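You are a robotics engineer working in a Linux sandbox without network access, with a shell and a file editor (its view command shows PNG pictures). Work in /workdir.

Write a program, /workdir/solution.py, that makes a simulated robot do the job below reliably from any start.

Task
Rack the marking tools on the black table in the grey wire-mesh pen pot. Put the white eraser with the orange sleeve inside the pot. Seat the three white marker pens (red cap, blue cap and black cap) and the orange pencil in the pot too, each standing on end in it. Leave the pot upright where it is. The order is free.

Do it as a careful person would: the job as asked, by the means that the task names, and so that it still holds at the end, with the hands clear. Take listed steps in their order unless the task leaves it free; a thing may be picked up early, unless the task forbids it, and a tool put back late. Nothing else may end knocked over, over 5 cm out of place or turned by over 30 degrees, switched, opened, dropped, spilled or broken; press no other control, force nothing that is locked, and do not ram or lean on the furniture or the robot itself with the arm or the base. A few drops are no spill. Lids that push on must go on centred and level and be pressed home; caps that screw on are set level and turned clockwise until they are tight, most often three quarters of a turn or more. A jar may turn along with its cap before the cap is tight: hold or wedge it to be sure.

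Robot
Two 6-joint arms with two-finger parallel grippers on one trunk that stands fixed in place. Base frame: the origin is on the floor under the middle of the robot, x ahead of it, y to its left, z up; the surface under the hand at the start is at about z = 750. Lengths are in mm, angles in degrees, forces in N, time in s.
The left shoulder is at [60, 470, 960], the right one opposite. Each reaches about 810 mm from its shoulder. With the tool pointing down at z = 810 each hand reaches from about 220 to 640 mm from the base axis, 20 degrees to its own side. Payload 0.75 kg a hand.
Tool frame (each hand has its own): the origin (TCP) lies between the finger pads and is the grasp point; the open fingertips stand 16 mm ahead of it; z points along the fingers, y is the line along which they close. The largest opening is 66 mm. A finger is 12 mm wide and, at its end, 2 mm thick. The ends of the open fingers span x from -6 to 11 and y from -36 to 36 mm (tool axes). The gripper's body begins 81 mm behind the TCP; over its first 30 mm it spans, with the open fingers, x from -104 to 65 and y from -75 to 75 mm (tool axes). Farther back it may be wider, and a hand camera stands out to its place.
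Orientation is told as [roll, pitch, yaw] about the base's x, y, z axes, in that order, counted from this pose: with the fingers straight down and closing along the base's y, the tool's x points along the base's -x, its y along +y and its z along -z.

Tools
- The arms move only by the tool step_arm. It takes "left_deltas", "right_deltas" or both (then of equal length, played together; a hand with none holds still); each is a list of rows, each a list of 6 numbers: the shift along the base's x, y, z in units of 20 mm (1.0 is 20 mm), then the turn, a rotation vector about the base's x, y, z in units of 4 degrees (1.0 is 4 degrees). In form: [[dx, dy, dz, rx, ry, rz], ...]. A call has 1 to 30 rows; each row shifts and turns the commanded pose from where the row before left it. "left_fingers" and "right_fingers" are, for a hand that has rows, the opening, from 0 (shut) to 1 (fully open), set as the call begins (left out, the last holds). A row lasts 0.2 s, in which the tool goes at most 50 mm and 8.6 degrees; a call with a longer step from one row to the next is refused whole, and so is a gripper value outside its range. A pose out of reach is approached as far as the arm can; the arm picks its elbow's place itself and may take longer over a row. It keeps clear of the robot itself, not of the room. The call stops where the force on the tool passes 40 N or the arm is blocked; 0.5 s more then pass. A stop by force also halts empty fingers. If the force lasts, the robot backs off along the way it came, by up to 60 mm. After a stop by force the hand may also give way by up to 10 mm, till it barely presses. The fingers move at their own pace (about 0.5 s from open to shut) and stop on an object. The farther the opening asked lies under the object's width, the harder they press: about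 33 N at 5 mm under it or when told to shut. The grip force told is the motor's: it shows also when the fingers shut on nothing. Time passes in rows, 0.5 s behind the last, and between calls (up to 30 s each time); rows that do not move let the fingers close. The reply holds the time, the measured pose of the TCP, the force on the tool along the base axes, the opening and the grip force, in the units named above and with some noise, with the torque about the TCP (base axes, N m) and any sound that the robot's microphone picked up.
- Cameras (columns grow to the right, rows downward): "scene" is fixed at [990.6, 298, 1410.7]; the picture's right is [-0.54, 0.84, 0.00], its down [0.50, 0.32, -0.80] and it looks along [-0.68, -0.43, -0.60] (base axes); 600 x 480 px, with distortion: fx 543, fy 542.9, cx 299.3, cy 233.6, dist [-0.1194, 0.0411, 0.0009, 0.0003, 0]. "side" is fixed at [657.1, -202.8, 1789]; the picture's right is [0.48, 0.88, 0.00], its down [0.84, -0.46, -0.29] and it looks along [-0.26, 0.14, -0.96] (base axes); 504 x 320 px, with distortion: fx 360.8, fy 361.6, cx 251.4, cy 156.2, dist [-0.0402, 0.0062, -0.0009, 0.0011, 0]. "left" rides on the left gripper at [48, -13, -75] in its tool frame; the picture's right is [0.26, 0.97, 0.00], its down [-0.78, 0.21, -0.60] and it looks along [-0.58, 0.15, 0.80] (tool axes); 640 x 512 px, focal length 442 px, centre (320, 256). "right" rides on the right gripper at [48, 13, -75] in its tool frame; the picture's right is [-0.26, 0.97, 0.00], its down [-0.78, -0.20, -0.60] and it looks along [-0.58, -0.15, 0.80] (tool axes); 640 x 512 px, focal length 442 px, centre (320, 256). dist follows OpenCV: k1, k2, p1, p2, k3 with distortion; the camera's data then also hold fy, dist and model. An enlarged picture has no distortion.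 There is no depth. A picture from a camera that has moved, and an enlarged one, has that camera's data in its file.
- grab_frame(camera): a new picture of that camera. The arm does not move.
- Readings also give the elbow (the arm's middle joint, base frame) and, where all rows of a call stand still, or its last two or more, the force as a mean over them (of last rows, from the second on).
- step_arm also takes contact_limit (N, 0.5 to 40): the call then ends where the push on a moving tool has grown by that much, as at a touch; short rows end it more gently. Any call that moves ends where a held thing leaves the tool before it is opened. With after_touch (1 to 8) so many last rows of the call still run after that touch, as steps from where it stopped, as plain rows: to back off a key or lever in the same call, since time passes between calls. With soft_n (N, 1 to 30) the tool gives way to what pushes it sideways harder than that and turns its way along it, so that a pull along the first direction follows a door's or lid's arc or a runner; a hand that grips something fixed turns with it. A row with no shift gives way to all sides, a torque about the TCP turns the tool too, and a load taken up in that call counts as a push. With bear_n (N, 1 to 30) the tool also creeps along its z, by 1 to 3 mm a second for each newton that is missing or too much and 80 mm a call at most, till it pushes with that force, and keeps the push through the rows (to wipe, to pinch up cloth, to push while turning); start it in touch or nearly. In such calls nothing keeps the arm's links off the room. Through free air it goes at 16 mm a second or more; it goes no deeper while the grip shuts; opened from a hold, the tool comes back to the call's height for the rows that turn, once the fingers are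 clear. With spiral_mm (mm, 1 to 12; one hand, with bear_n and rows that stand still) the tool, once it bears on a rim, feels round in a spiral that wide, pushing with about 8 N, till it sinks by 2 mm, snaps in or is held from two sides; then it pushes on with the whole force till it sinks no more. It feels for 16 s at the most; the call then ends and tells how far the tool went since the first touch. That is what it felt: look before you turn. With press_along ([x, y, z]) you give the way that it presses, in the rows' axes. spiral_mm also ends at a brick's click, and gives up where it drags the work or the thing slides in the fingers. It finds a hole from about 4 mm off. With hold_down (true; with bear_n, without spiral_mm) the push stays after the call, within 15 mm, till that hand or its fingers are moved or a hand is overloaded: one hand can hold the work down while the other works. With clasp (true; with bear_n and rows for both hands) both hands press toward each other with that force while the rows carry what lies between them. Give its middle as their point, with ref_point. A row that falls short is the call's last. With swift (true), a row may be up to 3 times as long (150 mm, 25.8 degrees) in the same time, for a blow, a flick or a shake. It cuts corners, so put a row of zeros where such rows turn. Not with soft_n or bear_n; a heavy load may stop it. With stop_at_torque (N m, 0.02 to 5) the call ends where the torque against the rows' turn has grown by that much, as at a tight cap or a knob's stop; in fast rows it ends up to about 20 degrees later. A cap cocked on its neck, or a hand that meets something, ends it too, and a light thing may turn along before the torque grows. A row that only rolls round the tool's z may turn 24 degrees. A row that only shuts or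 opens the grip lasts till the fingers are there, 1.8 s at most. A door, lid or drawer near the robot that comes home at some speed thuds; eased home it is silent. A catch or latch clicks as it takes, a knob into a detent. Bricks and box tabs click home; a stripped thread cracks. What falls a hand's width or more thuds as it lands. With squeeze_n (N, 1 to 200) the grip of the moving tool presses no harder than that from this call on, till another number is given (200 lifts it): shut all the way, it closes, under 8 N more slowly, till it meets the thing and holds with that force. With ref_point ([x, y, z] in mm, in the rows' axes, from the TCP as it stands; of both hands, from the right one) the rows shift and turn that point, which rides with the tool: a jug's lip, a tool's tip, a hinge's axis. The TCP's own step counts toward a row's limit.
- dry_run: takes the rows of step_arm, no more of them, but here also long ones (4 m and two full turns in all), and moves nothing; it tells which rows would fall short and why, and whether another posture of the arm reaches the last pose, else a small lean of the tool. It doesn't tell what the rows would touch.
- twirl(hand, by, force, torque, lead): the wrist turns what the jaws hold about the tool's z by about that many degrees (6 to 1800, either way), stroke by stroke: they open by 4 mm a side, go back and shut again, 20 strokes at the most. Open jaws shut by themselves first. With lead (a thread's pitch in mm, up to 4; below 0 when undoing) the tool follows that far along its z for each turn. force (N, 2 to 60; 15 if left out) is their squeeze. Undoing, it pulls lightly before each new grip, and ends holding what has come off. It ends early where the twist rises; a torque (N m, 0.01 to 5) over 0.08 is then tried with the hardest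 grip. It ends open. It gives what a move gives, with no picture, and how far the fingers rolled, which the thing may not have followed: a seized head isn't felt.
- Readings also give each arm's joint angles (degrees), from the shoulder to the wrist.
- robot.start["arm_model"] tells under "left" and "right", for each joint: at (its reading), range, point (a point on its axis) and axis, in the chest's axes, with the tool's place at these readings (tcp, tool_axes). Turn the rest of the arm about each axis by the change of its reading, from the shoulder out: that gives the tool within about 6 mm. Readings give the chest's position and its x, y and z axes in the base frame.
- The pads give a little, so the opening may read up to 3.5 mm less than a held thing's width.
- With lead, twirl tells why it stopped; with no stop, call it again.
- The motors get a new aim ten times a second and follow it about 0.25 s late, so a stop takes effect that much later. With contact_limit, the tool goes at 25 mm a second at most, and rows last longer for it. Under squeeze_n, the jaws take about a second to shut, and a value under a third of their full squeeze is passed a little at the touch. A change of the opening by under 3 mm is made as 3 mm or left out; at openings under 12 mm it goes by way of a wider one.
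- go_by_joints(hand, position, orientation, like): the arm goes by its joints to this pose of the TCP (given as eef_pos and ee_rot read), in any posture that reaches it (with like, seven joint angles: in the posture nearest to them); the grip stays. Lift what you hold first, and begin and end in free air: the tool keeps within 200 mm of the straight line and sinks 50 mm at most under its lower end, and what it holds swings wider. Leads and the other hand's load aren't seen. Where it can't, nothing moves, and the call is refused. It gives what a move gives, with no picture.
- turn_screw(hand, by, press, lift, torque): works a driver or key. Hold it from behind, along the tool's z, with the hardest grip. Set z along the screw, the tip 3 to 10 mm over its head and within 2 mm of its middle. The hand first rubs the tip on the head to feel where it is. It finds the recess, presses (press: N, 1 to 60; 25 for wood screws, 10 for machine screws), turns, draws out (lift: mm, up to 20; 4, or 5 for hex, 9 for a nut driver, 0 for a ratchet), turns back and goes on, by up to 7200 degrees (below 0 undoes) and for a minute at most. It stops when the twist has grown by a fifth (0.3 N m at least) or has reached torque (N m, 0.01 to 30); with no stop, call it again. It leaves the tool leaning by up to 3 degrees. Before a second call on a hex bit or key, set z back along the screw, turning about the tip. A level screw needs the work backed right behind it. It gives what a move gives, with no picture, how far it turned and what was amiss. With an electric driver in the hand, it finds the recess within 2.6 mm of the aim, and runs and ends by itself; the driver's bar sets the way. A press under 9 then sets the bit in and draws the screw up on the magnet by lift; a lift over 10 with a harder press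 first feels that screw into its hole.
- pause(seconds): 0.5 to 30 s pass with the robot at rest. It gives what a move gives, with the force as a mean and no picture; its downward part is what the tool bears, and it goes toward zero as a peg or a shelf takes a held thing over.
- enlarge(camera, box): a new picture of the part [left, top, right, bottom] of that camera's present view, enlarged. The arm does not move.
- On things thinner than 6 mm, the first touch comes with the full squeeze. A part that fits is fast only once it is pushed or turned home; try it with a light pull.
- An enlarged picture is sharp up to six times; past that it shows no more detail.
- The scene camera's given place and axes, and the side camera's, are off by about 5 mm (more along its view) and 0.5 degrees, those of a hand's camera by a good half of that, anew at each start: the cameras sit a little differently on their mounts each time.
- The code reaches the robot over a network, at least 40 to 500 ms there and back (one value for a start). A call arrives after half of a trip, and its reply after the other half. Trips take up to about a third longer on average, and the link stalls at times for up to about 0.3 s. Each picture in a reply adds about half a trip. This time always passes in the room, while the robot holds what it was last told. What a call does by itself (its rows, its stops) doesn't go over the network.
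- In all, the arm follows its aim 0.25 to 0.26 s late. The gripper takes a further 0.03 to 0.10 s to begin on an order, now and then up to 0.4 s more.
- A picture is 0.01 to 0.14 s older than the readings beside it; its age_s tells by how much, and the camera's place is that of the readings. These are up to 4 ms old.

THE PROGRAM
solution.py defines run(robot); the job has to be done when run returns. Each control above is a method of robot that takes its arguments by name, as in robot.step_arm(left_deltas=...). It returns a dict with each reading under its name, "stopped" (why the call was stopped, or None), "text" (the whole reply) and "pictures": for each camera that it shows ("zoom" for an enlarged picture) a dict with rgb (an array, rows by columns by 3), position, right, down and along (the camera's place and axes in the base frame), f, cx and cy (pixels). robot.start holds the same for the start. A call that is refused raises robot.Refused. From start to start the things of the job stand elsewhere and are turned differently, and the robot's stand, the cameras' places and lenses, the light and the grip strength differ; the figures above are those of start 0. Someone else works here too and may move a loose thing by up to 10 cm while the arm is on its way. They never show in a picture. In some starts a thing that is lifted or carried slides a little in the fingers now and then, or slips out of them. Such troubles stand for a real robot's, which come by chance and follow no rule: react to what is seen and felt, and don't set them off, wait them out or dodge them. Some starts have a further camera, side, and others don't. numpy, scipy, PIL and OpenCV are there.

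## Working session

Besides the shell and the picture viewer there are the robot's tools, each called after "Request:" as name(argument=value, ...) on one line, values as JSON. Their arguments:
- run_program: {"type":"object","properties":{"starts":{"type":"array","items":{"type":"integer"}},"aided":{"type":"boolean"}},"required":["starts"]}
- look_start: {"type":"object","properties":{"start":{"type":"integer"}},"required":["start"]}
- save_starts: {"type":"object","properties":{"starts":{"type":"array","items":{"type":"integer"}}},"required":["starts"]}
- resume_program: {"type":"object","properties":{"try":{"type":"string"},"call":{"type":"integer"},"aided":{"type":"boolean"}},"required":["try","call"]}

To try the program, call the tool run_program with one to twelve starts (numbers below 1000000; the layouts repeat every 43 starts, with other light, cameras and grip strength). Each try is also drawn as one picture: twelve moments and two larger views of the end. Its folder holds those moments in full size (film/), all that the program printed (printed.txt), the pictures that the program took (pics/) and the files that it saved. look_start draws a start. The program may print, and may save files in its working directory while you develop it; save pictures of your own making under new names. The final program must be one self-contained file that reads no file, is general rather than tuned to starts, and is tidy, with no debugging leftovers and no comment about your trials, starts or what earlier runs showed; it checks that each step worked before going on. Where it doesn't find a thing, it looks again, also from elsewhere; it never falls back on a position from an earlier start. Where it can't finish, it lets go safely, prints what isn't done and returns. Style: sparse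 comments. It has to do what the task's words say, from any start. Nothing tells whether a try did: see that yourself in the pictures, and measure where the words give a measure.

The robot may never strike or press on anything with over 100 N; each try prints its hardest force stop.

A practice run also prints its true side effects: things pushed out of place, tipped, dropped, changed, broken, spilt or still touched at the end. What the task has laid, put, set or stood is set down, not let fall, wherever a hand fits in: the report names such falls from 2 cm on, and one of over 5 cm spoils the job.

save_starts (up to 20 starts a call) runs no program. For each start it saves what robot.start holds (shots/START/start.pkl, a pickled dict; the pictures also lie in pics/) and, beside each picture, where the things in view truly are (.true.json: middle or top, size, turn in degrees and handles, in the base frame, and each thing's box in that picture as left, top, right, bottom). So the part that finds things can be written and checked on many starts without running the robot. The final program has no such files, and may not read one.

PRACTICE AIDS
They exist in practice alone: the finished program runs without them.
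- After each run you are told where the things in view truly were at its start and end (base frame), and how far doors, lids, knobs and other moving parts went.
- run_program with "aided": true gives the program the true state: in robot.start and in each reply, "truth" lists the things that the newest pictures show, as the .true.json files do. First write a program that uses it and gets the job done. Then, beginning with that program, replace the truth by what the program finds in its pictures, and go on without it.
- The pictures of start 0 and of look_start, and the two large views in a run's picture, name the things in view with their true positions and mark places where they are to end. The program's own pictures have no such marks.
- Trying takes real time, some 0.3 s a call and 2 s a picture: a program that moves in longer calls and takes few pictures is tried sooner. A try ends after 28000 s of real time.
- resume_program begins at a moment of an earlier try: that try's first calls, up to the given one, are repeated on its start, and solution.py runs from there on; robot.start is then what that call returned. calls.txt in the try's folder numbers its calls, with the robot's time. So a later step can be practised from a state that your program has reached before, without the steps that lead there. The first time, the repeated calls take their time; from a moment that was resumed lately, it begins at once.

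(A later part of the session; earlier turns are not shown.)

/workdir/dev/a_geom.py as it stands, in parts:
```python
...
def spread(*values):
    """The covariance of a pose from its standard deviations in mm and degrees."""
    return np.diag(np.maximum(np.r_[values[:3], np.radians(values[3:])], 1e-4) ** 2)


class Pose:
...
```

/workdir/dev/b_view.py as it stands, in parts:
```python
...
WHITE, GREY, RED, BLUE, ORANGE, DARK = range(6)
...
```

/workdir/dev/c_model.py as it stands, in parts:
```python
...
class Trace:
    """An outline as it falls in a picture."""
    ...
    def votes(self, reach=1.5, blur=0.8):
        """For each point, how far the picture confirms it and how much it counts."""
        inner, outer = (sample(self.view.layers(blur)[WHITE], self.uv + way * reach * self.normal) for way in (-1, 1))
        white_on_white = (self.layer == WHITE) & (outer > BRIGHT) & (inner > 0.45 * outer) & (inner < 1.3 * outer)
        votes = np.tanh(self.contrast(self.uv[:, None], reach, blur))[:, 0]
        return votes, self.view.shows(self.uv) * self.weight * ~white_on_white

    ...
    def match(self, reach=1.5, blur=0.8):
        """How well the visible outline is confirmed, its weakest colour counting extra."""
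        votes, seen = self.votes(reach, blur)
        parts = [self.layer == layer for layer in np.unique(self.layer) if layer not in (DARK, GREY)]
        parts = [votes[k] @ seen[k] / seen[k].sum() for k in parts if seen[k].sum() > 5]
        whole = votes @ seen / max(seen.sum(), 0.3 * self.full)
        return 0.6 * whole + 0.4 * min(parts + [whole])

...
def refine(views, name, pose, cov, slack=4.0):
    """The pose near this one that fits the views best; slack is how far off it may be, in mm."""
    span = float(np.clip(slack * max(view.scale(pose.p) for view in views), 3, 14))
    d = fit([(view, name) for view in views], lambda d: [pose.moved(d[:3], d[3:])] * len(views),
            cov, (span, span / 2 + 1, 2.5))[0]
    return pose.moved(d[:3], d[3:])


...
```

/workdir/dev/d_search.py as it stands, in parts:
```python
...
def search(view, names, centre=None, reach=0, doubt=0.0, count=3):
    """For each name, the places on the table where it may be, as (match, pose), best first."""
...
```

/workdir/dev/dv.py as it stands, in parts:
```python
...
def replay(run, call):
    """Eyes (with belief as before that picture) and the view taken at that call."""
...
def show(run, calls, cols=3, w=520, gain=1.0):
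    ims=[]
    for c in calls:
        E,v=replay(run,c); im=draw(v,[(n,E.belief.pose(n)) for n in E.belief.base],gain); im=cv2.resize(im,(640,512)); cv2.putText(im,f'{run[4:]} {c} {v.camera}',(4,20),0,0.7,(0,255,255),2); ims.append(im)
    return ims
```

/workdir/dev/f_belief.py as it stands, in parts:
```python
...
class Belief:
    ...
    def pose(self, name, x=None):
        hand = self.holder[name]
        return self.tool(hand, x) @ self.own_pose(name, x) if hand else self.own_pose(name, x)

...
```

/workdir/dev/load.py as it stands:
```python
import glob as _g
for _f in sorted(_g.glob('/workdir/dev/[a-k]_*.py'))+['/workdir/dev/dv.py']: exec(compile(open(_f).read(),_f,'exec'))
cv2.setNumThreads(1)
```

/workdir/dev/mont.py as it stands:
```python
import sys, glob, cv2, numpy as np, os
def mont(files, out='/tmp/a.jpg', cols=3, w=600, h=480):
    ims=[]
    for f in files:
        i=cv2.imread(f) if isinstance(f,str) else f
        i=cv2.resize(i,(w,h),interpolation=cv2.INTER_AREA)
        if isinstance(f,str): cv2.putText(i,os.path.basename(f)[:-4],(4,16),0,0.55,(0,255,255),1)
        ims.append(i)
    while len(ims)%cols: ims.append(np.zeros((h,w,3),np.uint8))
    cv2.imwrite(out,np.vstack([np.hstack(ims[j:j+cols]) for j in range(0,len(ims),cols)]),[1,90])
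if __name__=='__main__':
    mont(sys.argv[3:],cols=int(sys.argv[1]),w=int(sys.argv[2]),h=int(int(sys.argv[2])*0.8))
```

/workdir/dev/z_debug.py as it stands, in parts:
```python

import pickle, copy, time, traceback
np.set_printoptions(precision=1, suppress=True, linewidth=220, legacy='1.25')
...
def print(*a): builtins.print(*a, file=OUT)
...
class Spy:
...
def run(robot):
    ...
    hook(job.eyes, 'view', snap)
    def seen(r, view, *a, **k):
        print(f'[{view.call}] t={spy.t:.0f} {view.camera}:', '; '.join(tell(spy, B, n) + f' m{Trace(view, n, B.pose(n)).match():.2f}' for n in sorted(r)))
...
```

Request:
run_program(starts=[0,1,8,9,10,11,12,13,14,15], aided=true)

```text
start 0: the program ran to its end; ended at 819 s after 412 calls; force stops 0; side effects: none; picture: runs/012_start0/film.png
truly, at the start (base frame, mm): eraser middle [585.0, -126.0, 756.0], turned 102.0 degrees; pen pot middle [500.0, -124.0, 799.0], turned -90.0 degrees; marker pen middle [499.0, 140.0, 759.0], turned -84.0 degrees; marker pen middle [400.0, -8.0, 759.0], turned 166.0 degrees; marker pen middle [492.0, -416.0, 759.0], turned 19.0 degrees; orange pencil middle [360.0, -92.0, 753.0], turned 20.0 degrees; white tailor's chalk middle [350.0, -324.0, 753.0], turned -90.0 degrees
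truly, at the end (base frame, mm): eraser middle [507.0, -114.0, 785.0], turned 109.0 degrees; pen pot middle [500.0, -122.0, 799.0], turned -91.0 degrees; marker pen middle [478.0, -121.0, 821.0], turned 22.0 degrees; marker pen middle [524.0, -127.0, 821.0], turned 44.0 degrees; marker pen middle [493.0, -140.0, 821.0], turned 101.0 degrees; orange pencil middle [485.0, -101.0, 817.0], turned -33.0 degrees; white tailor's chalk middle [350.0, -324.0, 753.0], turned -90.0 degrees
[154] TEXT ['stopped in row 6 (left hand): the held thing left the too | the left arm stopped: stopped in row 6 (left hand): the held thing lef | the red marker isn't where it was | something is in the way of the red marker | cpu 87 calls 412 pictures 134 attempts {'eraser': 3, 'pencil': 1, 'red

start 1: the program ran to its end; ended at 674 s after 345 calls; force stops 4, the hardest at 40 N; side effects: none; picture: runs/012_start1/film.png
truly, at the start (base frame, mm): eraser middle [555.0, -109.0, 756.0], turned 82.0 degrees; pen pot middle [450.0, 112.0, 799.0], turned -90.0 degrees; marker pen middle [561.0, 199.0, 759.0], turned 13.0 degrees; marker pen middle [395.0, 285.0, 759.0], turned 52.0 degrees; marker pen middle [356.0, -208.0, 759.0], turned 1.0 degrees; orange pencil middle [255.0, -13.0, 753.0], turned 71.0 degrees; white tailor's chalk middle [300.0, -88.0, 753.0], turned -90.0 degrees
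truly, at the end (base frame, mm): eraser middle [468.0, 121.0, 785.0], turned 123.0 degrees; pen pot middle [450.0, 112.0, 799.0], turned -90.0 degrees; marker pen middle [470.0, 96.0, 821.0], turned -115.0 degrees; marker pen middle [446.0, 87.0, 821.0], turned 4.0 degrees; marker pen middle [431.0, 119.0, 821.0], turned 33.0 degrees; orange pencil middle [444.0, 137.0, 817.0], turned 96.0 degrees
the left arm stopped: stopped in row 7 (left hand): the force on the t | cpu 91 calls 345 pictures 115 attempts {'eraser': 3, 'pencil': 1, 'red

start 8: the program ran to its end; ended at 620 s after 368 calls; force stops 1, the hardest at 40 N; side effects: none; picture: runs/012_start8/film.png
truly, at the start (base frame, mm): eraser middle [519.0, -26.0, 756.0], turned 153.0 degrees; pen pot middle [464.0, 238.0, 799.0], turned 82.0 degrees; marker pen middle [610.0, 368.0, 759.0], turned 95.0 degrees; marker pen middle [265.0, 354.0, 759.0], turned -58.0 degrees; marker pen middle [460.0, 62.0, 759.0], turned -162.0 degrees; orange pencil middle [336.0, 195.0, 753.0], turned -140.0 degrees; white tailor's chalk middle [300.0, 5.0, 753.0], turned -90.0 degrees
truly, at the end (base frame, mm): eraser middle [473.0, 250.0, 785.0], turned 73.0 degrees; pen pot middle [463.0, 238.0, 799.0], turned 82.0 degrees; marker pen middle [485.0, 233.0, 821.0], turned -116.0 degrees; marker pen middle [469.0, 215.0, 821.0], turned -4.0 degrees; marker pen middle [448.0, 255.0, 821.0], turned -119.0 degrees; orange pencil middle [437.0, 239.0, 817.0], turned 170.0 degrees
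[110] TEXT ['stopped in row 6 (left hand): the held thing left the too | the left arm stopped: stopped in row 6 (left hand): the held thing lef | [211] TEXT ['stopped in row 14 (left hand): the held thing left the to | the left arm stopped: stopped in row 14 (left hand): the held thing le | [231] TEXT ['stopped in row 1 (left hand): the held thing left the too | the left arm stopped: stopped in row 1 (left hand): the held thing lef | cpu 97 calls 368 pictures 118 attempts {'eraser': 2, 'pencil': 1, 'red

start 9: the program ran to its end; ended at 721 s after 341 calls; force stops 1, the hardest at 40 N; side effects: none; picture: runs/012_start9/film.png
truly, at the start (base frame, mm): eraser middle [578.0, 165.0, 756.0], turned 173.0 degrees; pen pot middle [499.0, 266.0, 799.0], turned -106.0 degrees; marker pen middle [602.0, 403.0, 759.0], turned 166.0 degrees; marker pen middle [390.0, 366.0, 759.0], turned -98.0 degrees; marker pen middle [365.0, -73.0, 759.0], turned 105.0 degrees; orange pencil middle [268.0, 62.0, 753.0], turned 41.0 degrees; white tailor's chalk middle [300.0, -12.0, 753.0], turned -90.0 degrees
truly, at the end (base frame, mm): eraser middle [500.0, 254.0, 785.0], turned -63.0 degrees; pen pot middle [499.0, 266.0, 799.0], turned -105.0 degrees; marker pen middle [522.0, 257.0, 821.0], turned -133.0 degrees; marker pen middle [520.0, 276.0, 821.0], turned -94.0 degrees; marker pen middle [473.0, 271.0, 822.0], turned -65.0 degrees; orange pencil middle [491.0, 289.0, 817.0], turned 77.0 degrees
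the red marker isn't where it was | cpu 76 calls 341 pictures 126 attempts {'eraser': 3, 'pencil': 1, 'red

start 10: the program ran to its end; ended at 765 s after 413 calls; force stops 2, the hardest at 40 N; side effects: none; picture: runs/012_start10/film.png
truly, at the start (base frame, mm): eraser middle [464.0, -377.0, 756.0], turned -6.0 degrees; pen pot middle [400.0, -192.0, 799.0], turned -90.0 degrees; marker pen middle [483.0, 7.0, 759.0], turned -116.0 degrees; marker pen middle [299.0, 93.0, 759.0], turned 46.0 degrees; marker pen middle [292.0, -402.0, 759.0], turned 83.0 degrees; orange pencil middle [280.0, -162.0, 753.0], turned -69.0 degrees; white tailor's chalk middle [250.0, -392.0, 753.0], turned -90.0 degrees; narrow cloth offcut middle [615.0, -379.0, 751.0], its own corners [[544.0, -325.0, 751.0], [599.0, -428.0, 752.0], [682.0, -399.0, 750.0], [684.0, -345.0, 762.0]], 100% lying open; curl of ravelled yarn middle [652.0, -353.0, 755.0], its own corners [[653.0, -341.0, 753.0], [639.0, -354.0, 751.0], [648.0, -364.0, 755.0], [670.0, -356.0, 760.0]], 100% lying open; frayed cloth sliver middle [659.0, -332.0, 756.0], its own corners [[646.0, -320.0, 751.0], [666.0, -350.0, 762.0], [668.0, -345.0, 761.0], [655.0, -321.0, 753.0]], 100% lying open
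truly, at the end (base frame, mm): eraser middle [393.0, -210.0, 765.0], turned 114.0 degrees; pen pot middle [396.0, -205.0, 799.0], turned -87.0 degrees; marker pen middle [398.0, -213.0, 815.0], turned -108.0 degrees; marker pen middle [371.0, -207.0, 821.0], turned -79.0 degrees; marker pen middle [421.0, -216.0, 821.0], turned 127.0 degrees; orange pencil middle [409.0, -189.0, 810.0], turned -47.0 degrees; white tailor's chalk middle [250.0, -392.0, 753.0], turned -90.0 degrees
the eraser isn't where it was | [120] TEXT ['heard: thud', 'stopped in row 10 (right hand): the held t | the right arm stopped: stopped in row 10 (right hand): the held thing  | something is in the way of the blue marker | cpu 95 calls 413 pictures 142 attempts {'eraser': 5, 'pencil': 2, 'red

start 11: the program ran to its end; ended at 551 s after 306 calls; force stops 0; side effects: none; picture: runs/012_start11/film.png
truly, at the start (base frame, mm): eraser middle [400.0, -343.0, 756.0], turned -52.0 degrees; pen pot middle [400.0, -121.0, 799.0], turned -90.0 degrees; marker pen middle [489.0, 81.0, 759.0], turned -16.0 degrees; marker pen middle [313.0, -57.0, 759.0], turned 79.0 degrees; marker pen middle [466.0, -363.0, 759.0], turned 88.0 degrees; orange pencil middle [221.0, -54.0, 753.0], turned 141.0 degrees; white tailor's chalk middle [250.0, -321.0, 753.0], turned -90.0 degrees; narrow cloth offcut middle [615.0, -329.0, 751.0], its own corners [[544.0, -275.0, 751.0], [599.0, -378.0, 752.0], [682.0, -349.0, 750.0], [684.0, -295.0, 762.0]], 100% lying open
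truly, at the end (base frame, mm): eraser middle [399.0, -116.0, 785.0], turned -143.0 degrees; pen pot middle [400.0, -119.0, 799.0], turned -90.0 degrees; marker pen middle [420.0, -130.0, 821.0], turned -17.0 degrees; marker pen middle [415.0, -100.0, 821.0], turned -86.0 degrees; marker pen middle [395.0, -137.0, 821.0], turned -48.0 degrees; orange pencil middle [383.0, -120.0, 808.0], turned 87.0 degrees; white tailor's chalk middle [250.0, -321.0, 753.0], turned -90.0 degrees
the red marker isn't where it was | cpu 85 calls 306 pictures 117 attempts {'eraser': 2, 'pencil': 1, 'red

start 12: the program ran to its end; ended at 823 s after 413 calls; force stops 0; side effects: none; picture: runs/012_start12/film.png
truly, at the start (base frame, mm): eraser middle [546.0, 49.0, 756.0], turned 2.0 degrees; pen pot middle [398.0, 105.0, 799.0], turned -177.0 degrees; marker pen middle [564.0, 326.0, 759.0], turned 149.0 degrees; marker pen middle [337.0, 368.0, 759.0], turned -119.0 degrees; marker pen middle [438.0, -59.0, 759.0], turned -172.0 degrees; orange pencil middle [272.0, 147.0, 753.0], turned -11.0 degrees; narrow tape roll middle [677.0, -677.0, 754.0], turned -152.0 degrees; narrow cloth offcut middle [615.0, -329.0, 751.0], its own corners [[544.0, -275.0, 751.0], [599.0, -378.0, 752.0], [682.0, -349.0, 750.0], [684.0, -295.0, 762.0]], 100% lying open
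truly, at the end (base frame, mm): eraser middle [405.0, 90.0, 785.0], turned 38.0 degrees; pen pot middle [398.0, 105.0, 799.0], turned -178.0 degrees; marker pen middle [420.0, 109.0, 821.0], turned -133.0 degrees; marker pen middle [383.0, 90.0, 821.0], turned -16.0 degrees; marker pen middle [381.0, 118.0, 821.0], turned 93.0 degrees; orange pencil middle [400.0, 133.0, 818.0], turned 90.0 degrees
the black marker isn't where it was | cpu 126 calls 413 pictures 140 attempts {'eraser': 3, 'pencil': 2, 're

start 13: the program ran to its end; ended at 857 s after 441 calls; force stops 0; side effects: none; picture: runs/012_start13/film.png
truly, at the start (base frame, mm): eraser middle [583.0, 157.0, 756.0], turned 41.0 degrees; pen pot middle [456.0, 128.0, 799.0], turned -123.0 degrees; marker pen middle [597.0, 320.0, 759.0], turned 161.0 degrees; marker pen middle [389.0, 291.0, 759.0], turned 161.0 degrees; marker pen middle [303.0, -92.0, 759.0], turned -7.0 degrees; orange pencil middle [307.0, 65.0, 753.0], turned -53.0 degrees; white tailor's chalk middle [300.0, -29.0, 753.0], turned -90.0 degrees
truly, at the end (base frame, mm): eraser middle [463.0, 130.0, 785.0], turned 85.0 degrees; pen pot middle [456.0, 128.0, 799.0], turned -123.0 degrees; marker pen middle [470.0, 111.0, 821.0], turned -135.0 degrees; marker pen middle [448.0, 112.0, 822.0], turned 126.0 degrees; marker pen middle [439.0, 129.0, 817.0], turned -119.0 degrees; orange pencil middle [460.0, 157.0, 817.0], turned -64.0 degrees
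cpu 97 calls 441 pictures 148 attempts {'eraser': 3, 'pencil': 2, 'red

start 14: the program ran to its end; ended at 895 s after 446 calls; force stops 0; side effects: none; picture: runs/012_start14/film.png
truly, at the start (base frame, mm): eraser middle [420.0, -127.0, 756.0], turned -152.0 degrees; pen pot middle [500.0, 35.0, 799.0], turned -54.0 degrees; marker pen middle [601.0, 77.0, 759.0], turned 72.0 degrees; marker pen middle [441.0, 196.0, 759.0], turned -124.0 degrees; marker pen middle [417.0, -251.0, 759.0], turned 135.0 degrees; orange pencil middle [387.0, 31.0, 753.0], turned -130.0 degrees; white tailor's chalk middle [350.0, -146.0, 753.0], turned -90.0 degrees
truly, at the end (base frame, mm): eraser middle [439.0, -85.0, 756.0], turned 150.0 degrees; pen pot middle [501.0, 35.0, 799.0], turned -55.0 degrees; marker pen middle [517.0, 23.0, 821.0], turned -68.0 degrees; marker pen middle [520.0, 51.0, 821.0], turned -95.0 degrees; marker pen middle [488.0, 37.0, 821.0], turned 18.0 degrees; orange pencil middle [497.0, 9.0, 818.0], turned -91.0 degrees
the eraser isn't where it was | the eraser isn't where it was | the eraser isn't where it was | the eraser isn't where it was | the eraser isn't where it was | the eraser isn't where it was | the eraser isn't where it was | the eraser isn't where it was | the eraser isn't where it was | the eraser isn't where it was | the eraser isn't where it was | the eraser isn't where it was | the eraser isn't where it was | the black marker isn't where it was | Not done: the eraser isn't in the pot. | cpu 157 calls 446 pictures 155 attempts {'eraser': 14, 'pencil': 1, 'r

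start 15: the program ran to its end; ended at 831 s after 420 calls; force stops 0; side effects: none; picture: runs/012_start15/film.png
truly, at the start (base frame, mm): eraser middle [503.0, -232.0, 756.0], turned 2.0 degrees; pen pot middle [493.0, 43.0, 799.0], turned -88.0 degrees; marker pen middle [594.0, 123.0, 759.0], turned 13.0 degrees; marker pen middle [325.0, 87.0, 759.0], turned 5.0 degrees; marker pen middle [462.0, -130.0, 759.0], turned -63.0 degrees; orange pencil middle [235.0, -177.0, 753.0], turned -87.0 degrees; white tailor's chalk middle [300.0, -269.0, 753.0], turned -90.0 degrees
truly, at the end (base frame, mm): eraser middle [510.0, 59.0, 785.0], turned 127.0 degrees; pen pot middle [493.0, 42.0, 799.0], turned -88.0 degrees; marker pen middle [514.0, 32.0, 821.0], turned -113.0 degrees; marker pen middle [490.0, 22.0, 821.0], turned 12.0 degrees; marker pen middle [474.0, 55.0, 821.0], turned 18.0 degrees; orange pencil middle [465.0, 41.0, 817.0], turned 5.0 degrees; white tailor's chalk middle [300.0, -269.0, 753.0], turned -90.0 degrees
cpu 107 calls 420 pictures 131 attempts {'eraser': 2, 'pencil': 2, 're
```

```bash
cd /workdir/dev && head -75 ../runs/012_start14/dbg.txt | cut -c1-200
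```

```text
[1] jump left
[2] jump right
lay pencil [398.2  26.6 753.6]
lay red marker [611.5  75.6 759. ]
lay blue marker [453.5 193.5 759. ]
lay black marker [476.4 227.5 759. ]
lay pot [511.4  33.4 750. ]
lay eraser [ 434.6 -132.5  756. ]
[3] t=4 scene: bla[35.4 32.6  0. ] m0.85; blu[12.7 -1.6  0. ] m0.73; era[14.3 -3.8 -0. ] m0.75; pen[10.9 -3.7  0.6] m0.89; pot[11.3 -0.6 -0. ] m0.62; red[10.5 -0.3  0. ] m0.94
lay black marker [456.8 282.  758.3]
[5] t=4 side: bla[27.2 80.5 -0. ] m0.40; blu[ 6.2 -3.4 -0. ] m0.90; pen[ 4.2 -4.9  0.6] m0.77; red[ 3.5 -2.2  0. ] m0.93
[5] t=4 side: era[ 7.3 -1.   0. ] m0.66
[5] t=4 side: bla[28.2 82.6 -0. ] m0.40; blu[ 7.3 -1.5  0. ] m0.90; era[ 7.3 -1.   0. ] m0.66; pen[ 5.1 -2.5  0.6] m0.75; red[ 4.6 -0.4 -0. ] m0.93
===== eraser
plan right cost 1.6 lay slant -102 tool [ 431. -126.  767.] az 28 cpu 14
[6] travel right [50.  9. 89.  0. 71. -0.] err 0.2
[7] t=25 right: pen[ 7.5 -2.1  0.6] m0.36; pot[ 7.5  0.2 -0. ] m0.62; red[ 6.9  0.  -0. ] m0.71
[7] t=25 right: era[ 7.8 -0.3  0. ] m0.54
[7] t=25 right: era[ 7.8 -0.3  0. ] m0.54; pen[ 6.2 -2.7  0.6] m0.38; pot[ 6.3  0.3 -0. ] m0.60; red[5.  0.5 0. ] m0.71
[8] travel right [ 29.  37.  66.  22.  76. -84.] err 0.4
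[9] t=30 right: blu[ 7.5 -0.9  0. ] m0.72; pen[ 6.2 -2.3  0.5] m0.57; pot[ 6.1  0.4 -0. ] m0.55
[9] t=30 right: era[6.9 0.2 0. ] m0.62
[9] t=30 right: blu[ 7.3 -0.9  0.1] m0.72; era[6.9 0.2 0. ] m0.62; pen[ 6.  -2.3  0.5] m0.57; pot[ 6.   0.4 -0. ] m0.55
[11] travel right [ 69.  36.  66. -19.  77.  86.] err 0.5
[12] t=40 right: pen[ 7.  -3.   0.5] m0.85; pot[ 6.6 -0.6 -0.1] m0.74; red[ 5.6 -0.4  0. ] m0.47
[12] t=40 right: era[ 7.3 -0.6  0.1] m0.54
[12] t=40 right: era[ 7.3 -0.6  0.1] m0.54; pen[ 6.8 -2.5  0.5] m0.85; pot[ 6.3 -0.3 -0.1] m0.71; red[ 5.4 -0.2  0. ] m0.48
[14] travel right [ 69.  27.  76. -39.  69. -97.] err 0.3
[15] t=52 right: blu[ 7.8 -1.5  0. ] m0.88; pen[ 7.  -2.2  0.5] m0.42; pot[ 6.4 -0.1 -0.1] m0.36
[15] t=52 right: era[ 7.3 -0.4  0.1] m0.58
[15] t=52 right: blu[ 7.8 -1.4  0.1] m0.88; era[ 7.3 -0.4  0.1] m0.58; pen[ 7.  -2.1  0.5] m0.38; pot[ 6.3 -0.1 -0.1] m0.34
[18] travel right [30. 27. 76. 43. 69. 98.] err 0.4
[19] t=69 right: pen[ 6.6 -2.   0.5] m0.50; pot[ 5.9 -0.3 -0.1] m0.26; red[ 5.3 -0.1  0. ] m0.95
[19] t=69 right: era[ 6.5 -0.2  0.1] m0.59
[19] t=69 right: era[ 6.5 -0.2  0.1] m0.59; pen[ 6.5 -1.9  0.5] m0.51; pot[ 5.8 -0.3 -0.1] m0.29; red[ 5.2 -0.1  0. ] m0.95
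[21] travel right [ 47.  16. 104.  -2.  53.  21.] err 0.2
[22] t=78 right: pot[ 5.9 -0.3 -0.1] m0.67; red[ 5.4 -0.3  0. ] m0.59
[22] t=78 right: era[ 6.7 -0.4  0.1] m0.77
[22] t=78 right: era[ 6.7 -0.4  0.1] m0.77; pot[ 6.  -0.4 -0.1] m0.66; red[ 5.5 -0.3  0. ] m0.59
[23] travel right [44. 33. 89. -3. 48. 18.] err 0.4
[24] go [ 431. -125.  827.] miss 0.7 off [ 0.5  0.5 -0.1] w 38.1 F [-13.0, -12.2, 2.6]
[25] t=82 right: 
[25] t=82 right: era[ 6.3 -0.3  0.1] m0.78
[25] t=82 right: era[ 6.3 -0.3  0.1] m0.78
[26] go [ 430. -125.  785.] miss 1.4 off [ 0.6 -1.1  0.9] w 38.1 F [3.9, 3.4, 5.8]
[27] t=84 right: 
[27] t=84 right: era[ 6.4 -0.3  0.1] m0.72
[27] t=84 right: era[ 6.4 -0.3  0.1] m0.72
[29] go [ 430. -125.  777.] miss 1.4 off [-0.7  1.1 -0.5] w 38.1 F [-13.0, -11.2, 4.3]
[33] touch 2.4 Fz 12.1
[34] grip 0 -> 20.7 tool [ 432.6 -126.3  770.2] lowest 752.9
[35] go [ 433. -126.  790.] miss 3.4 off [-2.2  0.  -4.3] w 20.7 F [-0.8, -2.1, -9.6]
[36] go [ 431. -125.  827.] miss 2.2 off [-2.1  0.5 -0.7] w 20.7 F [-1.2, -0.8, -9.5]
[37] pursue n=406 score 0.43 era[ 6.8 -0.2 -0.6] moved [-1.4  1.3 -2.6] 3deg ri:0.51/0.7 sc:0.36/0.6 si:0.00/0.0
[37] t=99 right: era[ 8.5 -0.7 -3.2] m0.62
[38] t=99 scene: era[ 7.2 -0.7 -2.6] m0.46; pot[ 6.  -0.4 -0.2] m0.70
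[39] t=99 side: pen[ 8.3 -3.5  0.5] m0.67; pot[ 7.6 -1.7 -0.2] m0.39
[40] travel right [ 48.  45.  65. -11.  70.  83.] err 0.5
[41] pursue n=406 score 0.44 era[ 8.1 -2.7 -1.8] moved [-0.3  0.4 -0.6] 2deg ri:0.50/0.7 sc:0.39/0.7 si:0.00/0.0
[41] t=106 right: era[ 8.9 -3.7 -2.3] m0.60
[42] t=106 scene: era[ 8.8 -3.9 -2.8] m0.44; pen[ 8.9 -4.   0.5] m0.32; pot[ 8.2 -2.3 -0.2] m0.62; red[ 7.8 -2.2 -0. ] m0.78
[43] t=106 side: pen[ 8.9 -4.1  0.5] m0.58; pot[ 8.2 -2.5 -0.2] m0.41; red[ 7.8 -2.3 -0. ] m0.93
lower lay cost 1.5 foot [ 476.7 -105.7  756. ] top [423.3 -74.3 756. ] az -31
[47] go [454. -92. 824.] miss 0.5 off [-0.5 -0.   0.4] w 20.7 F [3.0, 3.3, -7.7]
[48] go [454. -92. 817.] miss 0.6 off [0. 0. 1.] w 20.7 F [2.2, 2.9, 6.1]
[49] go [454. -92. 784.] miss 0.7 off [-0.2 -0.1  1. ] w 20.7 F [3.7, 3.9, 5.7]
[50] go [454. -92. 771.] miss 1.7 off [-1.4  0.8 -0.8] w 20.7 F [-7.5, -9.4, 5.2]
[51] grip 28 -> 27.9 tool [452.  -91.2 769.9] lowest 752.5
lay eraser [448.6 -89.3 753.7]
[52] go [452. -91. 795.] miss 3.6 off [-1.5 -0.8 -5.2] w 27.9 F [0.6, 1.5, -9.1]
[53] go [454. -92. 832.] miss 0.9 off [-0.8 -0.2 -0.1] w 27.9 F [-1.5, -1.6, -8.4]
===== eraser
plan left cost 2.7 stand slant 48 tool [425. -76. 767.] az -30 cpu 24
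[54] travel right [ -8. -26. 111.   0.  95.  -8.] err 0.6
[55] travel left [-36.  -4. 106.   0.  69.  -0.] err 0.3
```

```bash
cd /workdir/dev && sed -i 's/    def seen(r, view, \*a, \*\*k):/    def seen(r, view, *a, **k):\n        if a and a[0] and (a[0] == ["eraser"] or "eraser" not in a[0]) and sys._getframe(2).f_code.co_name == "observe": return/; s/^import pickle, copy/import sys, pickle, copy/' z_debug.py; sed -n '76,150p' ../runs/012_start14/dbg.txt | cut -c1-200
```

```text
[56] t=140 left: blu[ 7.2 -3.5  0.1] m0.92; pot[ 5.9 -2.2 -0.2] m0.64; red[ 5.5 -1.9  0. ] m0.92
[56] t=140 left: 
[56] t=140 left: blu[ 7.2 -3.5  0.1] m0.92; pot[ 5.9 -2.2 -0.2] m0.64; red[ 5.5 -1.9  0. ] m0.92
[57] travel left [-60.  22.  90.  24.  68. -93.] err 0.2
lay black marker [455.6 208.9 757.5]
[58] t=147 left: bla[21.  17.1  0. ] m0.38; blu[ 7.4 -3.8  0.1] m0.81
[58] t=147 left: 
[58] t=147 left: bla[21.  17.1  0. ] m0.39; blu[ 7.4 -3.8  0.1] m0.81
[60] travel left [-13.  21.  90. -20.  67.  90.] err 0.2
lay black marker [446.6 192.3 758.4]
[61] t=156 left: bla[ 6.6 -3.9  0. ] m0.59; blu[ 6.6 -3.6  0.1] m0.75; pot[ 5.  -2.5 -0.2] m0.59; red[ 4.6 -2.5  0. ] m0.79
[61] t=156 left: 
[61] t=156 left: bla[ 6.6 -3.9  0. ] m0.59; blu[ 6.6 -3.6  0.1] m0.74; pot[ 5.  -2.5 -0.2] m0.59; red[ 4.6 -2.5  0. ] m0.79
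[63] travel left [-14.  13.  97. -41.  64. -91.] err 0.2
[64] t=168 left: bla[ 6.6 -3.6  0. ] m0.52; blu[ 6.6 -3.5  0.1] m0.79
[64] t=168 left: 
[64] t=168 left: bla[ 6.6 -3.6  0. ] m0.52; blu[ 6.6 -3.5  0.1] m0.79
[67] travel left [-61.  13.  97.  45.  65.  87.] err 0.3
[68] t=185 left: blu[ 6.8 -3.4  0.1] m0.80; pot[ 4.9 -2.3 -0.2] m0.64; red[ 4.4 -2.3  0. ] m0.84
[68] t=185 left: 
[68] t=185 left: blu[ 6.8 -3.4  0.1] m0.80; pot[ 4.9 -2.3 -0.2] m0.64; red[ 4.4 -2.3  0. ] m0.84
[70] travel left [-66.  38.  73.  21.  49. -46.] err 0.6
[71] t=195 left: 
[71] t=195 left: era[ 7.3 -3.9  0. ] m0.63
[71] t=195 left: era[ 7.3 -3.9  0. ] m0.63
[72] travel left [-64.  49.  68.  44.  33. -65.] err 0.9
[73] go [423. -76. 827.] miss 0.8 off [ 0.3 -0.2 -1.3] w 38.1 F [-4.0, 11.7, 3.6]
[74] t=200 left: 
[74] t=200 left: era[ 7.1 -3.7  0. ] m0.82
[74] t=200 left: era[ 7.1 -3.7  0. ] m0.82
[75] go [423. -75. 785.] miss 1.5 off [ 0.6  1.4 -0.5] w 38.1 F [-6.9, 14.3, 6.7]
[76] t=202 left: 
lay eraser [ 465.4 -100.2  756. ]
[76] t=202 left: era[ 25.4 -14.7   0. ] m0.63
[76] t=202 left: era[ 25.4 -14.7   0. ] m0.63
the eraser isn't where it was
!!!!! RECOVER 76
[78] go [423. -76. 827.] miss 4.4 off [-0.9  1.9 -6.3] w 38.1 F [-0.5, 1.8, -8.5]
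===== eraser
plan left cost 2.4 stand slant 48 tool [441. -86. 767.] az -30 cpu 33
[80] travel left [-65.  41.  68.  20.  51. -45.] err 0.6
[81] t=216 left: 
lay eraser [452.9 -92.7 756.7]
[81] t=216 left: era[13.9 -7.7  0. ] m0.53
[81] t=216 left: era[13.9 -7.7  0. ] m0.53
plan left cost 2.4 stand slant 48 tool [430. -79. 767.] az -30 cpu 37
[82] travel left [-65.  39.  72.  21.  49. -46.] err 0.6
[83] t=222 left: 
[83] t=222 left: era[13.7 -7.6  0. ] m0.53
[83] t=222 left: era[13.7 -7.6  0. ] m0.53
[84] travel left [-64.  50.  66.  43.  33. -63.] err 0.8
[85] go [430. -79. 827.] miss 1.4 off [1.2 0.8 0.1] w 38.1 F [-9.2, 19.2, 5.2]
[86] t=227 left: 
[86] t=227 left: 
[86] t=227 left: 
[87] t=227 scene: pen[ 7.7 -4.2  0.4] m0.74; pot[ 7.1 -2.8 -0.2] m0.56
[87] t=227 scene: 
[87] t=227 scene: pen[ 7.7 -4.2  0.4] m0.74; pot[ 7.1 -2.8 -0.2] m0.56
[88] t=227 side: pot[ 7.1 -2.8 -0.2] m0.29
[88] t=227 side: 
[88] t=227 side: pot[ 7.1 -2.8 -0.2] m0.29
the eraser isn't where it was
!!!!! RECOVER 88
[90] go [430. -79. 827.] miss 0.9 off [ 0.2 -0.9  0.3] w 38.1 F [-9.2, 21.8, 3.6]
===== eraser
plan left cost 2.4 stand slant 48 tool [429. -79. 767.] az -30 cpu 42
[92] travel left [-66.  39.  72.  21.  49. -46.] err 0.4
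[93] t=240 left: 
[93] t=240 left: era[13.5 -7.6  0.1] m0.53
[93] t=240 left: era[13.5 -7.6  0.1] m0.53
[94] travel left [-64.  50.  66.  43.  33. -63.] err 0.8
[95] go [429. -79. 827.] miss 1.5 off [ 1.2 -0.1  1.4] w 38.1 F [-8.7, 22.5, 2.9]
[96] t=245 left: 
[96] t=245 left: 
[96] t=245 left: 
```

```bash
cd /workdir/dev && cat > t29.py <<'E'
exec(open('load.py').read())
run=sys.argv[1]
ims=show(run,[int(c) for c in sys.argv[2:]])
mont(ims,w=640,h=512)
E
python3 t29.py 012_start14 3 74 76 81 86 87
```

```text
(no output)
```

View /tmp/a.jpg

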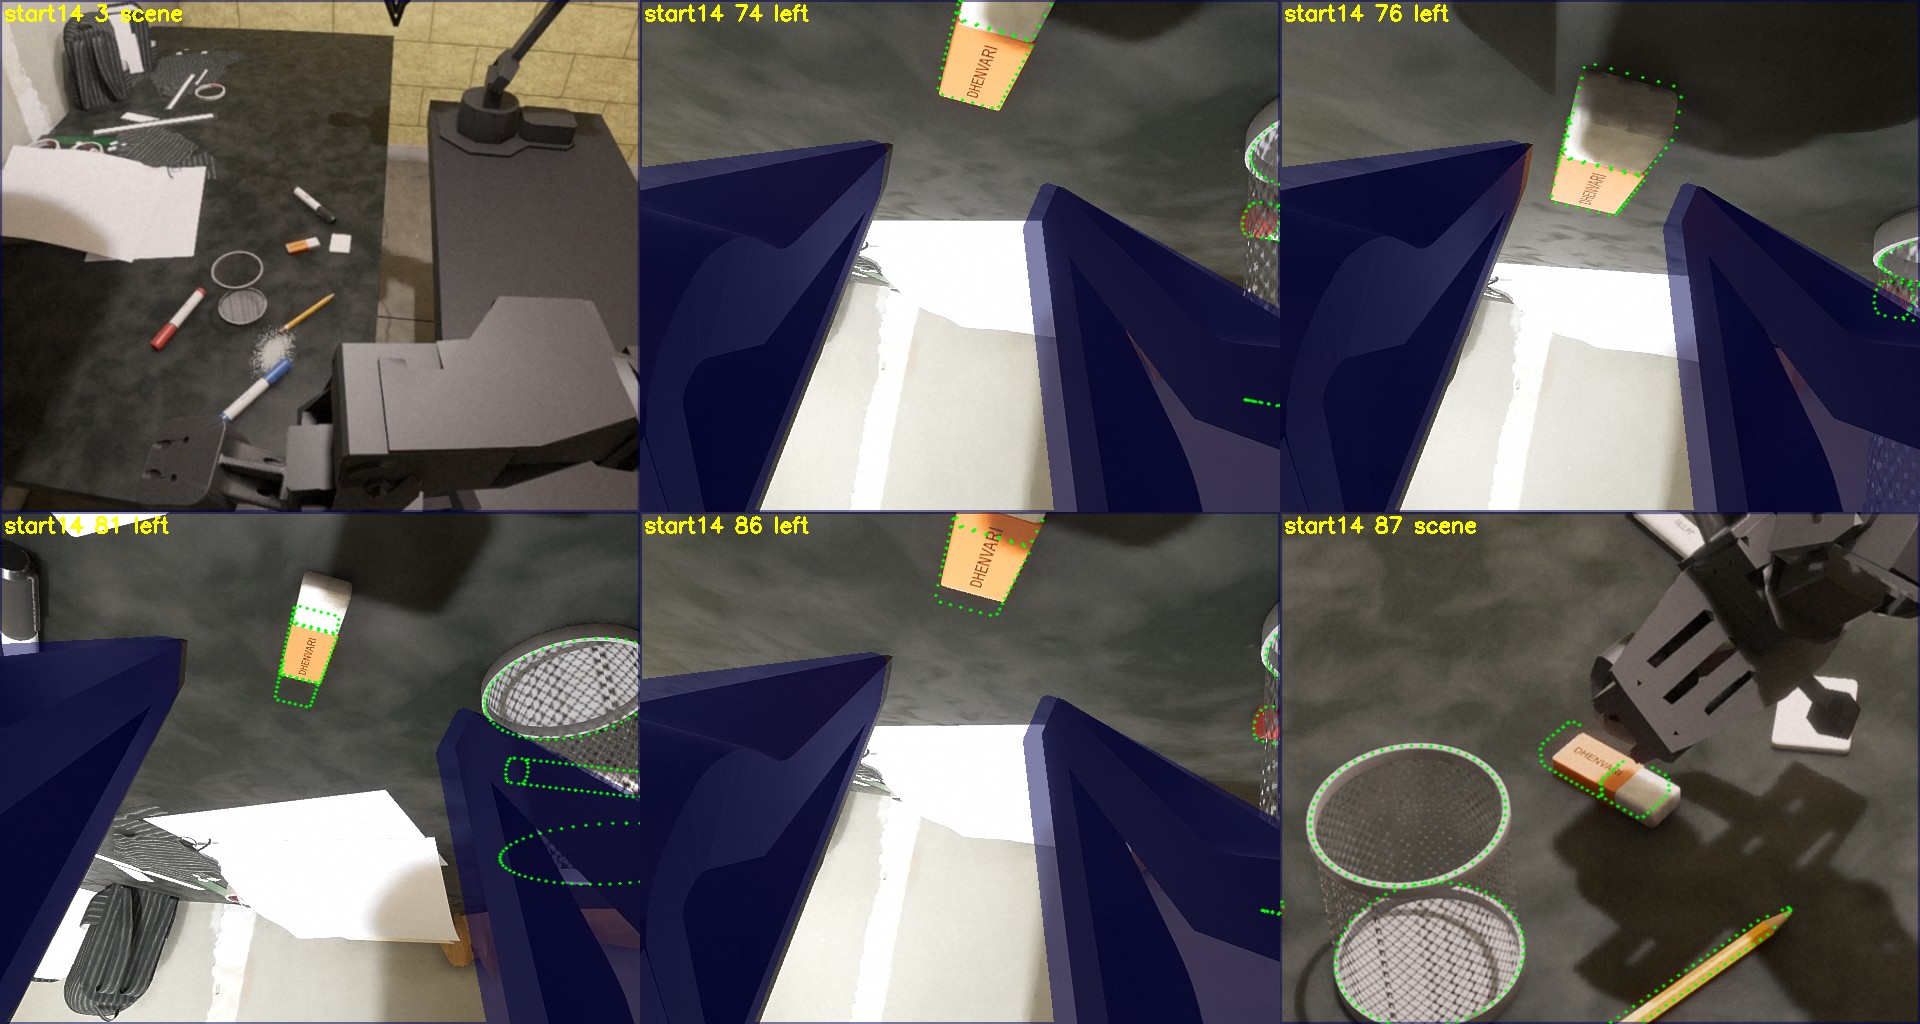

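```bash
cd /workdir/dev && cat > t30.py <<'E'
exec(open('load.py').read())
run='012_start14'
E,v=replay(run,76); good=E.belief.pose('eraser')
ims=[]
for c in (71,74,76,81,86,87):
    E,v=replay(run,c)
    print(c, ' '.join(f'{Trace(v,"eraser",good@Pose((s,0,0))).match():.2f}' for s in range(-24,13,2)))
    t=Trace(v,'eraser',good); votes,seen=t.votes(); print('   ', [(l,round(float(votes[t.layer==l]@seen[t.layer==l]/max(seen[t.layer==l].sum(),1)),2),seen[t.layer==l].sum()) for l in (WHITE,ORANGE)])
    print('   ', [(round(m,2),(P.p-good.p).round(),P.R[2].round()) for m,P in search(v,['eraser'],good.p,20,1,2)['eraser']])
    P=refine([v],'eraser',good,spread(2,2,1,.5,.5,1)); t=Trace(v,'eraser',P); votes,seen=t.votes(); print('    refined',t.match(),P.p-good.p)
    im=v.rgb[...,::-1].astype(np.uint8).copy(); c0=t.uv.mean(0); h=max(np.ptp(t.uv,axis=0).max()*.7,40)
    M=np.array([[250/h,0,250-c0[0]*250/h],[0,250/h,250-c0[1]*250/h]]); im=cv2.warpAffine(im,M,(500,500))
    for u,a,s in zip(t.uv,votes,seen):
        q=M@np.r_[u,1]; cv2.circle(im,(int(q[0]),int(q[1])),3,(255,0,0) if s==0 else (0,int(255*max(a,0)),int(255*min(1,1-a))),-1)
    ims.append(im)
mont(ims,w=500,h=500)
E
python3 t30.py
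```

```text
71 0.27 0.28 0.32 0.32 0.34 0.36 0.38 0.40 0.44 0.43 0.44 0.44 0.52 0.41 0.30 0.25 0.23 0.21 0.19
    [(0, 0.46, np.float64(23.0)), (4, 0.62, np.float64(40.0))]
    [(np.float64(0.58), array([ 7., -5.,  0.]), array([ 0., -0.,  1.])), (np.float64(0.09), array([-31.,  26.,   0.]), array([ 0., -0.,  1.]))]
    refined 0.6315568682054679 [-1.5 -0.6  0.2]
74 0.25 0.28 0.28 0.32 0.30 0.33 0.32 0.35 0.34 0.35 0.31 0.63 0.54 0.41 0.42 0.42 0.42 0.44 0.46
    [(0, 0.42, np.float64(5.0)), (4, 0.56, np.float64(36.0))]
    [(np.float64(0.82), array([ 1., -0.,  0.]), array([0., 0., 1.]))]
    refined 0.823447616763261 [0.9 0.1 0.7]
76 0.35 0.34 0.33 0.35 0.33 0.33 0.32 0.32 0.32 0.28 0.32 0.36 0.27 0.25 0.18 0.13 0.09 0.10 0.08
    [(0, 0.13, np.float64(25.0)), (4, 0.52, np.float64(40.0))]
    [(np.float64(0.63), array([ 19., -12.,   0.]), array([-0.,  0.,  1.])), (np.float64(0.63), array([ 18., -11.,   0.]), array([-0., -0.,  1.]))]
    refined 0.48604399733788645 [-0.8 -0.1 -0. ]
81 0.32 0.35 0.38 0.41 0.43 0.45 0.49 0.51 0.53 0.53 0.55 0.62 0.72 0.62 0.50 0.45 0.42 0.38 0.33
    [(0, 0.69, np.float64(30.0)), (4, 0.78, np.float64(40.0))]
    [(np.float64(0.53), array([ 7., -4.,  0.]), array([0., 0., 1.])), (np.float64(0.16), array([ 2.,  0., -0.]), array([-0.,  0.,  1.]))]
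    refined 0.6937220955036936 [-0.7  0.2  0.2]
86 0.27 0.27 0.31 0.34 0.34 0.35 0.37 0.26 0.29 0.28 0.31 0.34 0.70 0.88 0.72 0.66 0.69 0.65 0.60
    [(0, 0.53, np.float64(4.0)), (4, 0.72, np.float64(29.0))]
    [(np.float64(0.36), array([ 6., -3.,  0.]), array([0., 0., 1.]))]
    refined 0.8514556615583357 [-0.5  0.6 -0.3]
87 0.05 0.08 0.07 0.09 0.10 0.10 0.10 0.10 0.11 0.13 0.14 0.18 0.27 0.32 0.19 0.13 0.11 0.12 0.09
    [(0, 0.42, np.float64(27.0)), (4, 0.2, np.float64(28.0))]
    [(np.float64(0.45), array([-1.,  3.,  0.]), array([ 0., -0.,  1.])), (np.float64(0.08), array([-25.,  11.,  -0.]), array([0., 0., 1.])), (np.float64(0.06), array([-25.,  23.,  -0.]), array([ 0., -0.,  1.]))]
    refined 0.46195988716589736 [-0.5  1.8 -0.5]
```

View /tmp/a.jpg

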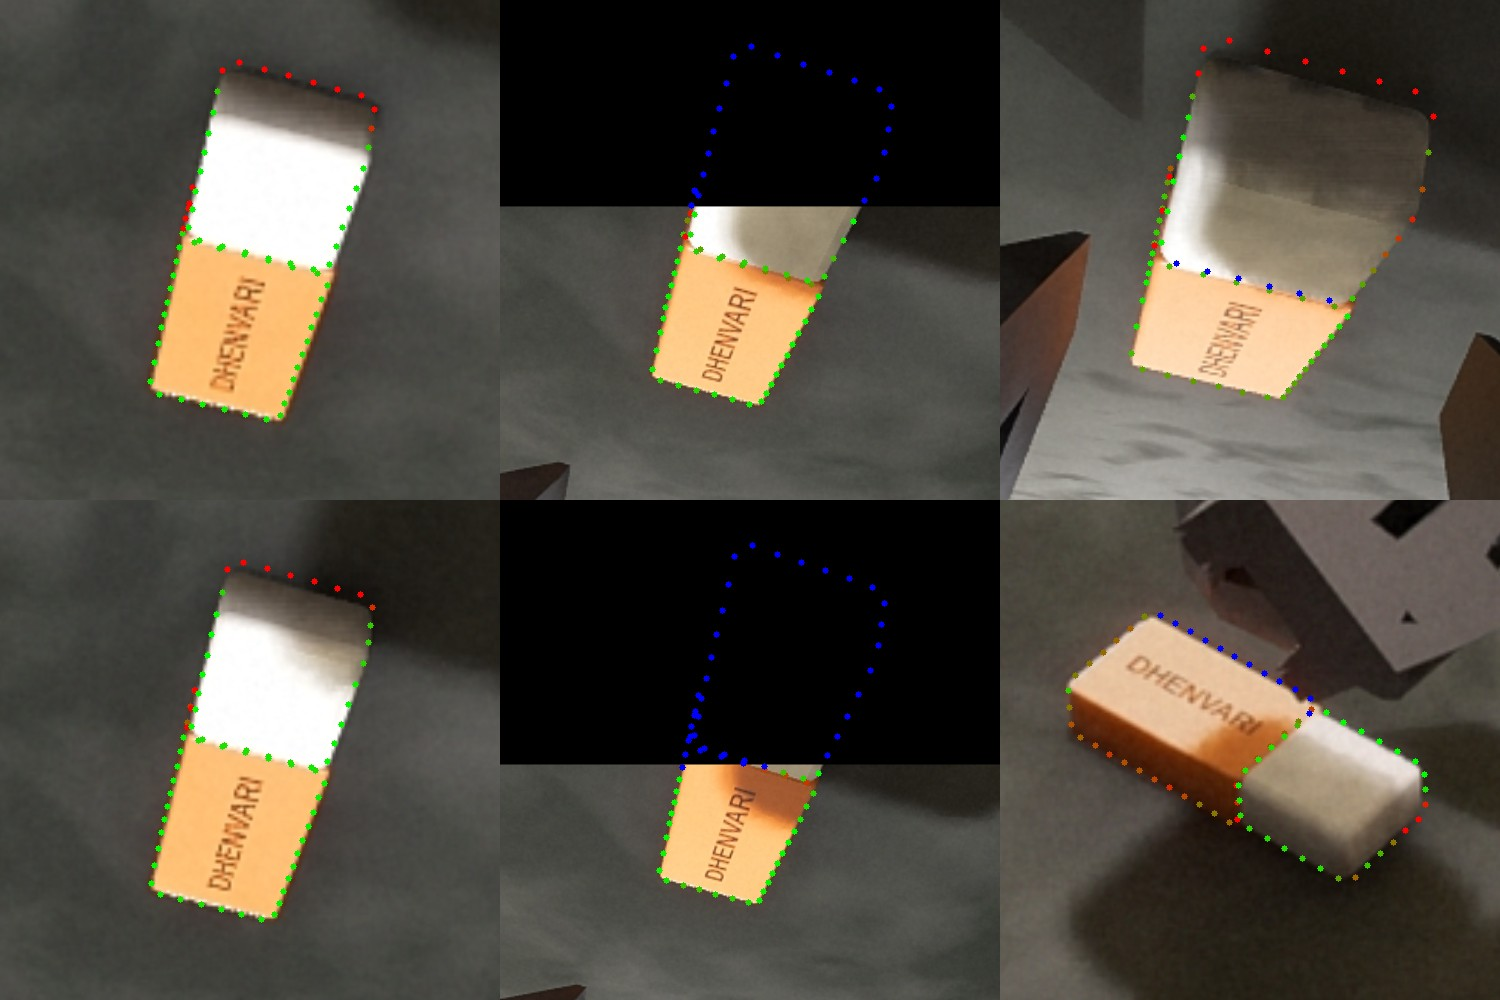

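```bash
cd /workdir/dev && cat >> dv.py <<'E'
def votes_pic(v,name,P,size=500,label=''):
    t=Trace(v,name,P); votes,seen=t.votes(); H=size/2
    im=v.rgb[...,::-1].astype(np.uint8).copy(); c0=np.clip(t.uv,0,v.size).mean(0); h=min(max(np.ptp(t.uv,axis=0).max()*.8,30),400)
    M=np.array([[H/h,0,H-c0[0]*H/h],[0,H/h,H-c0[1]*H/h]]); im=cv2.warpAffine(im,M,(size,size))
    for u,a,s in zip(t.uv,votes,seen):
        q=M@np.r_[u,1]
        if np.abs(q).max()<3000: cv2.circle(im,(int(q[0]),int(q[1])),3,(255,0,0) if s==0 else (0,int(255*max(a,0)),int(255*min(1,1-a))),-1)
    cv2.putText(im,f'{label} {t.match():.2f}',(4,20),0,0.6,(0,255,255),2)
    return im
E
cat > t30.py <<'E'
exec(open('load.py').read())
run='012_start14'
E,v=replay(run,76); good=E.belief.pose('eraser')
ims=[]
for c in (71,76,81):
    E,v=replay(run,c)
    m,P=search(v,['eraser'],good.p,20,1,2)['eraser'][0]
    ims.append(votes_pic(v,'eraser',P)); print(P.R[:,0],good.R[:,0])
mont(ims,w=500,h=500)
E
python3 t30.py
```

```text
[-0.9  0.5  0. ] [-0.9  0.5  0. ]
[ 0.9 -0.5 -0. ] [-0.9  0.5  0. ]
[-0.9  0.5  0. ] [-0.9  0.5  0. ]
```

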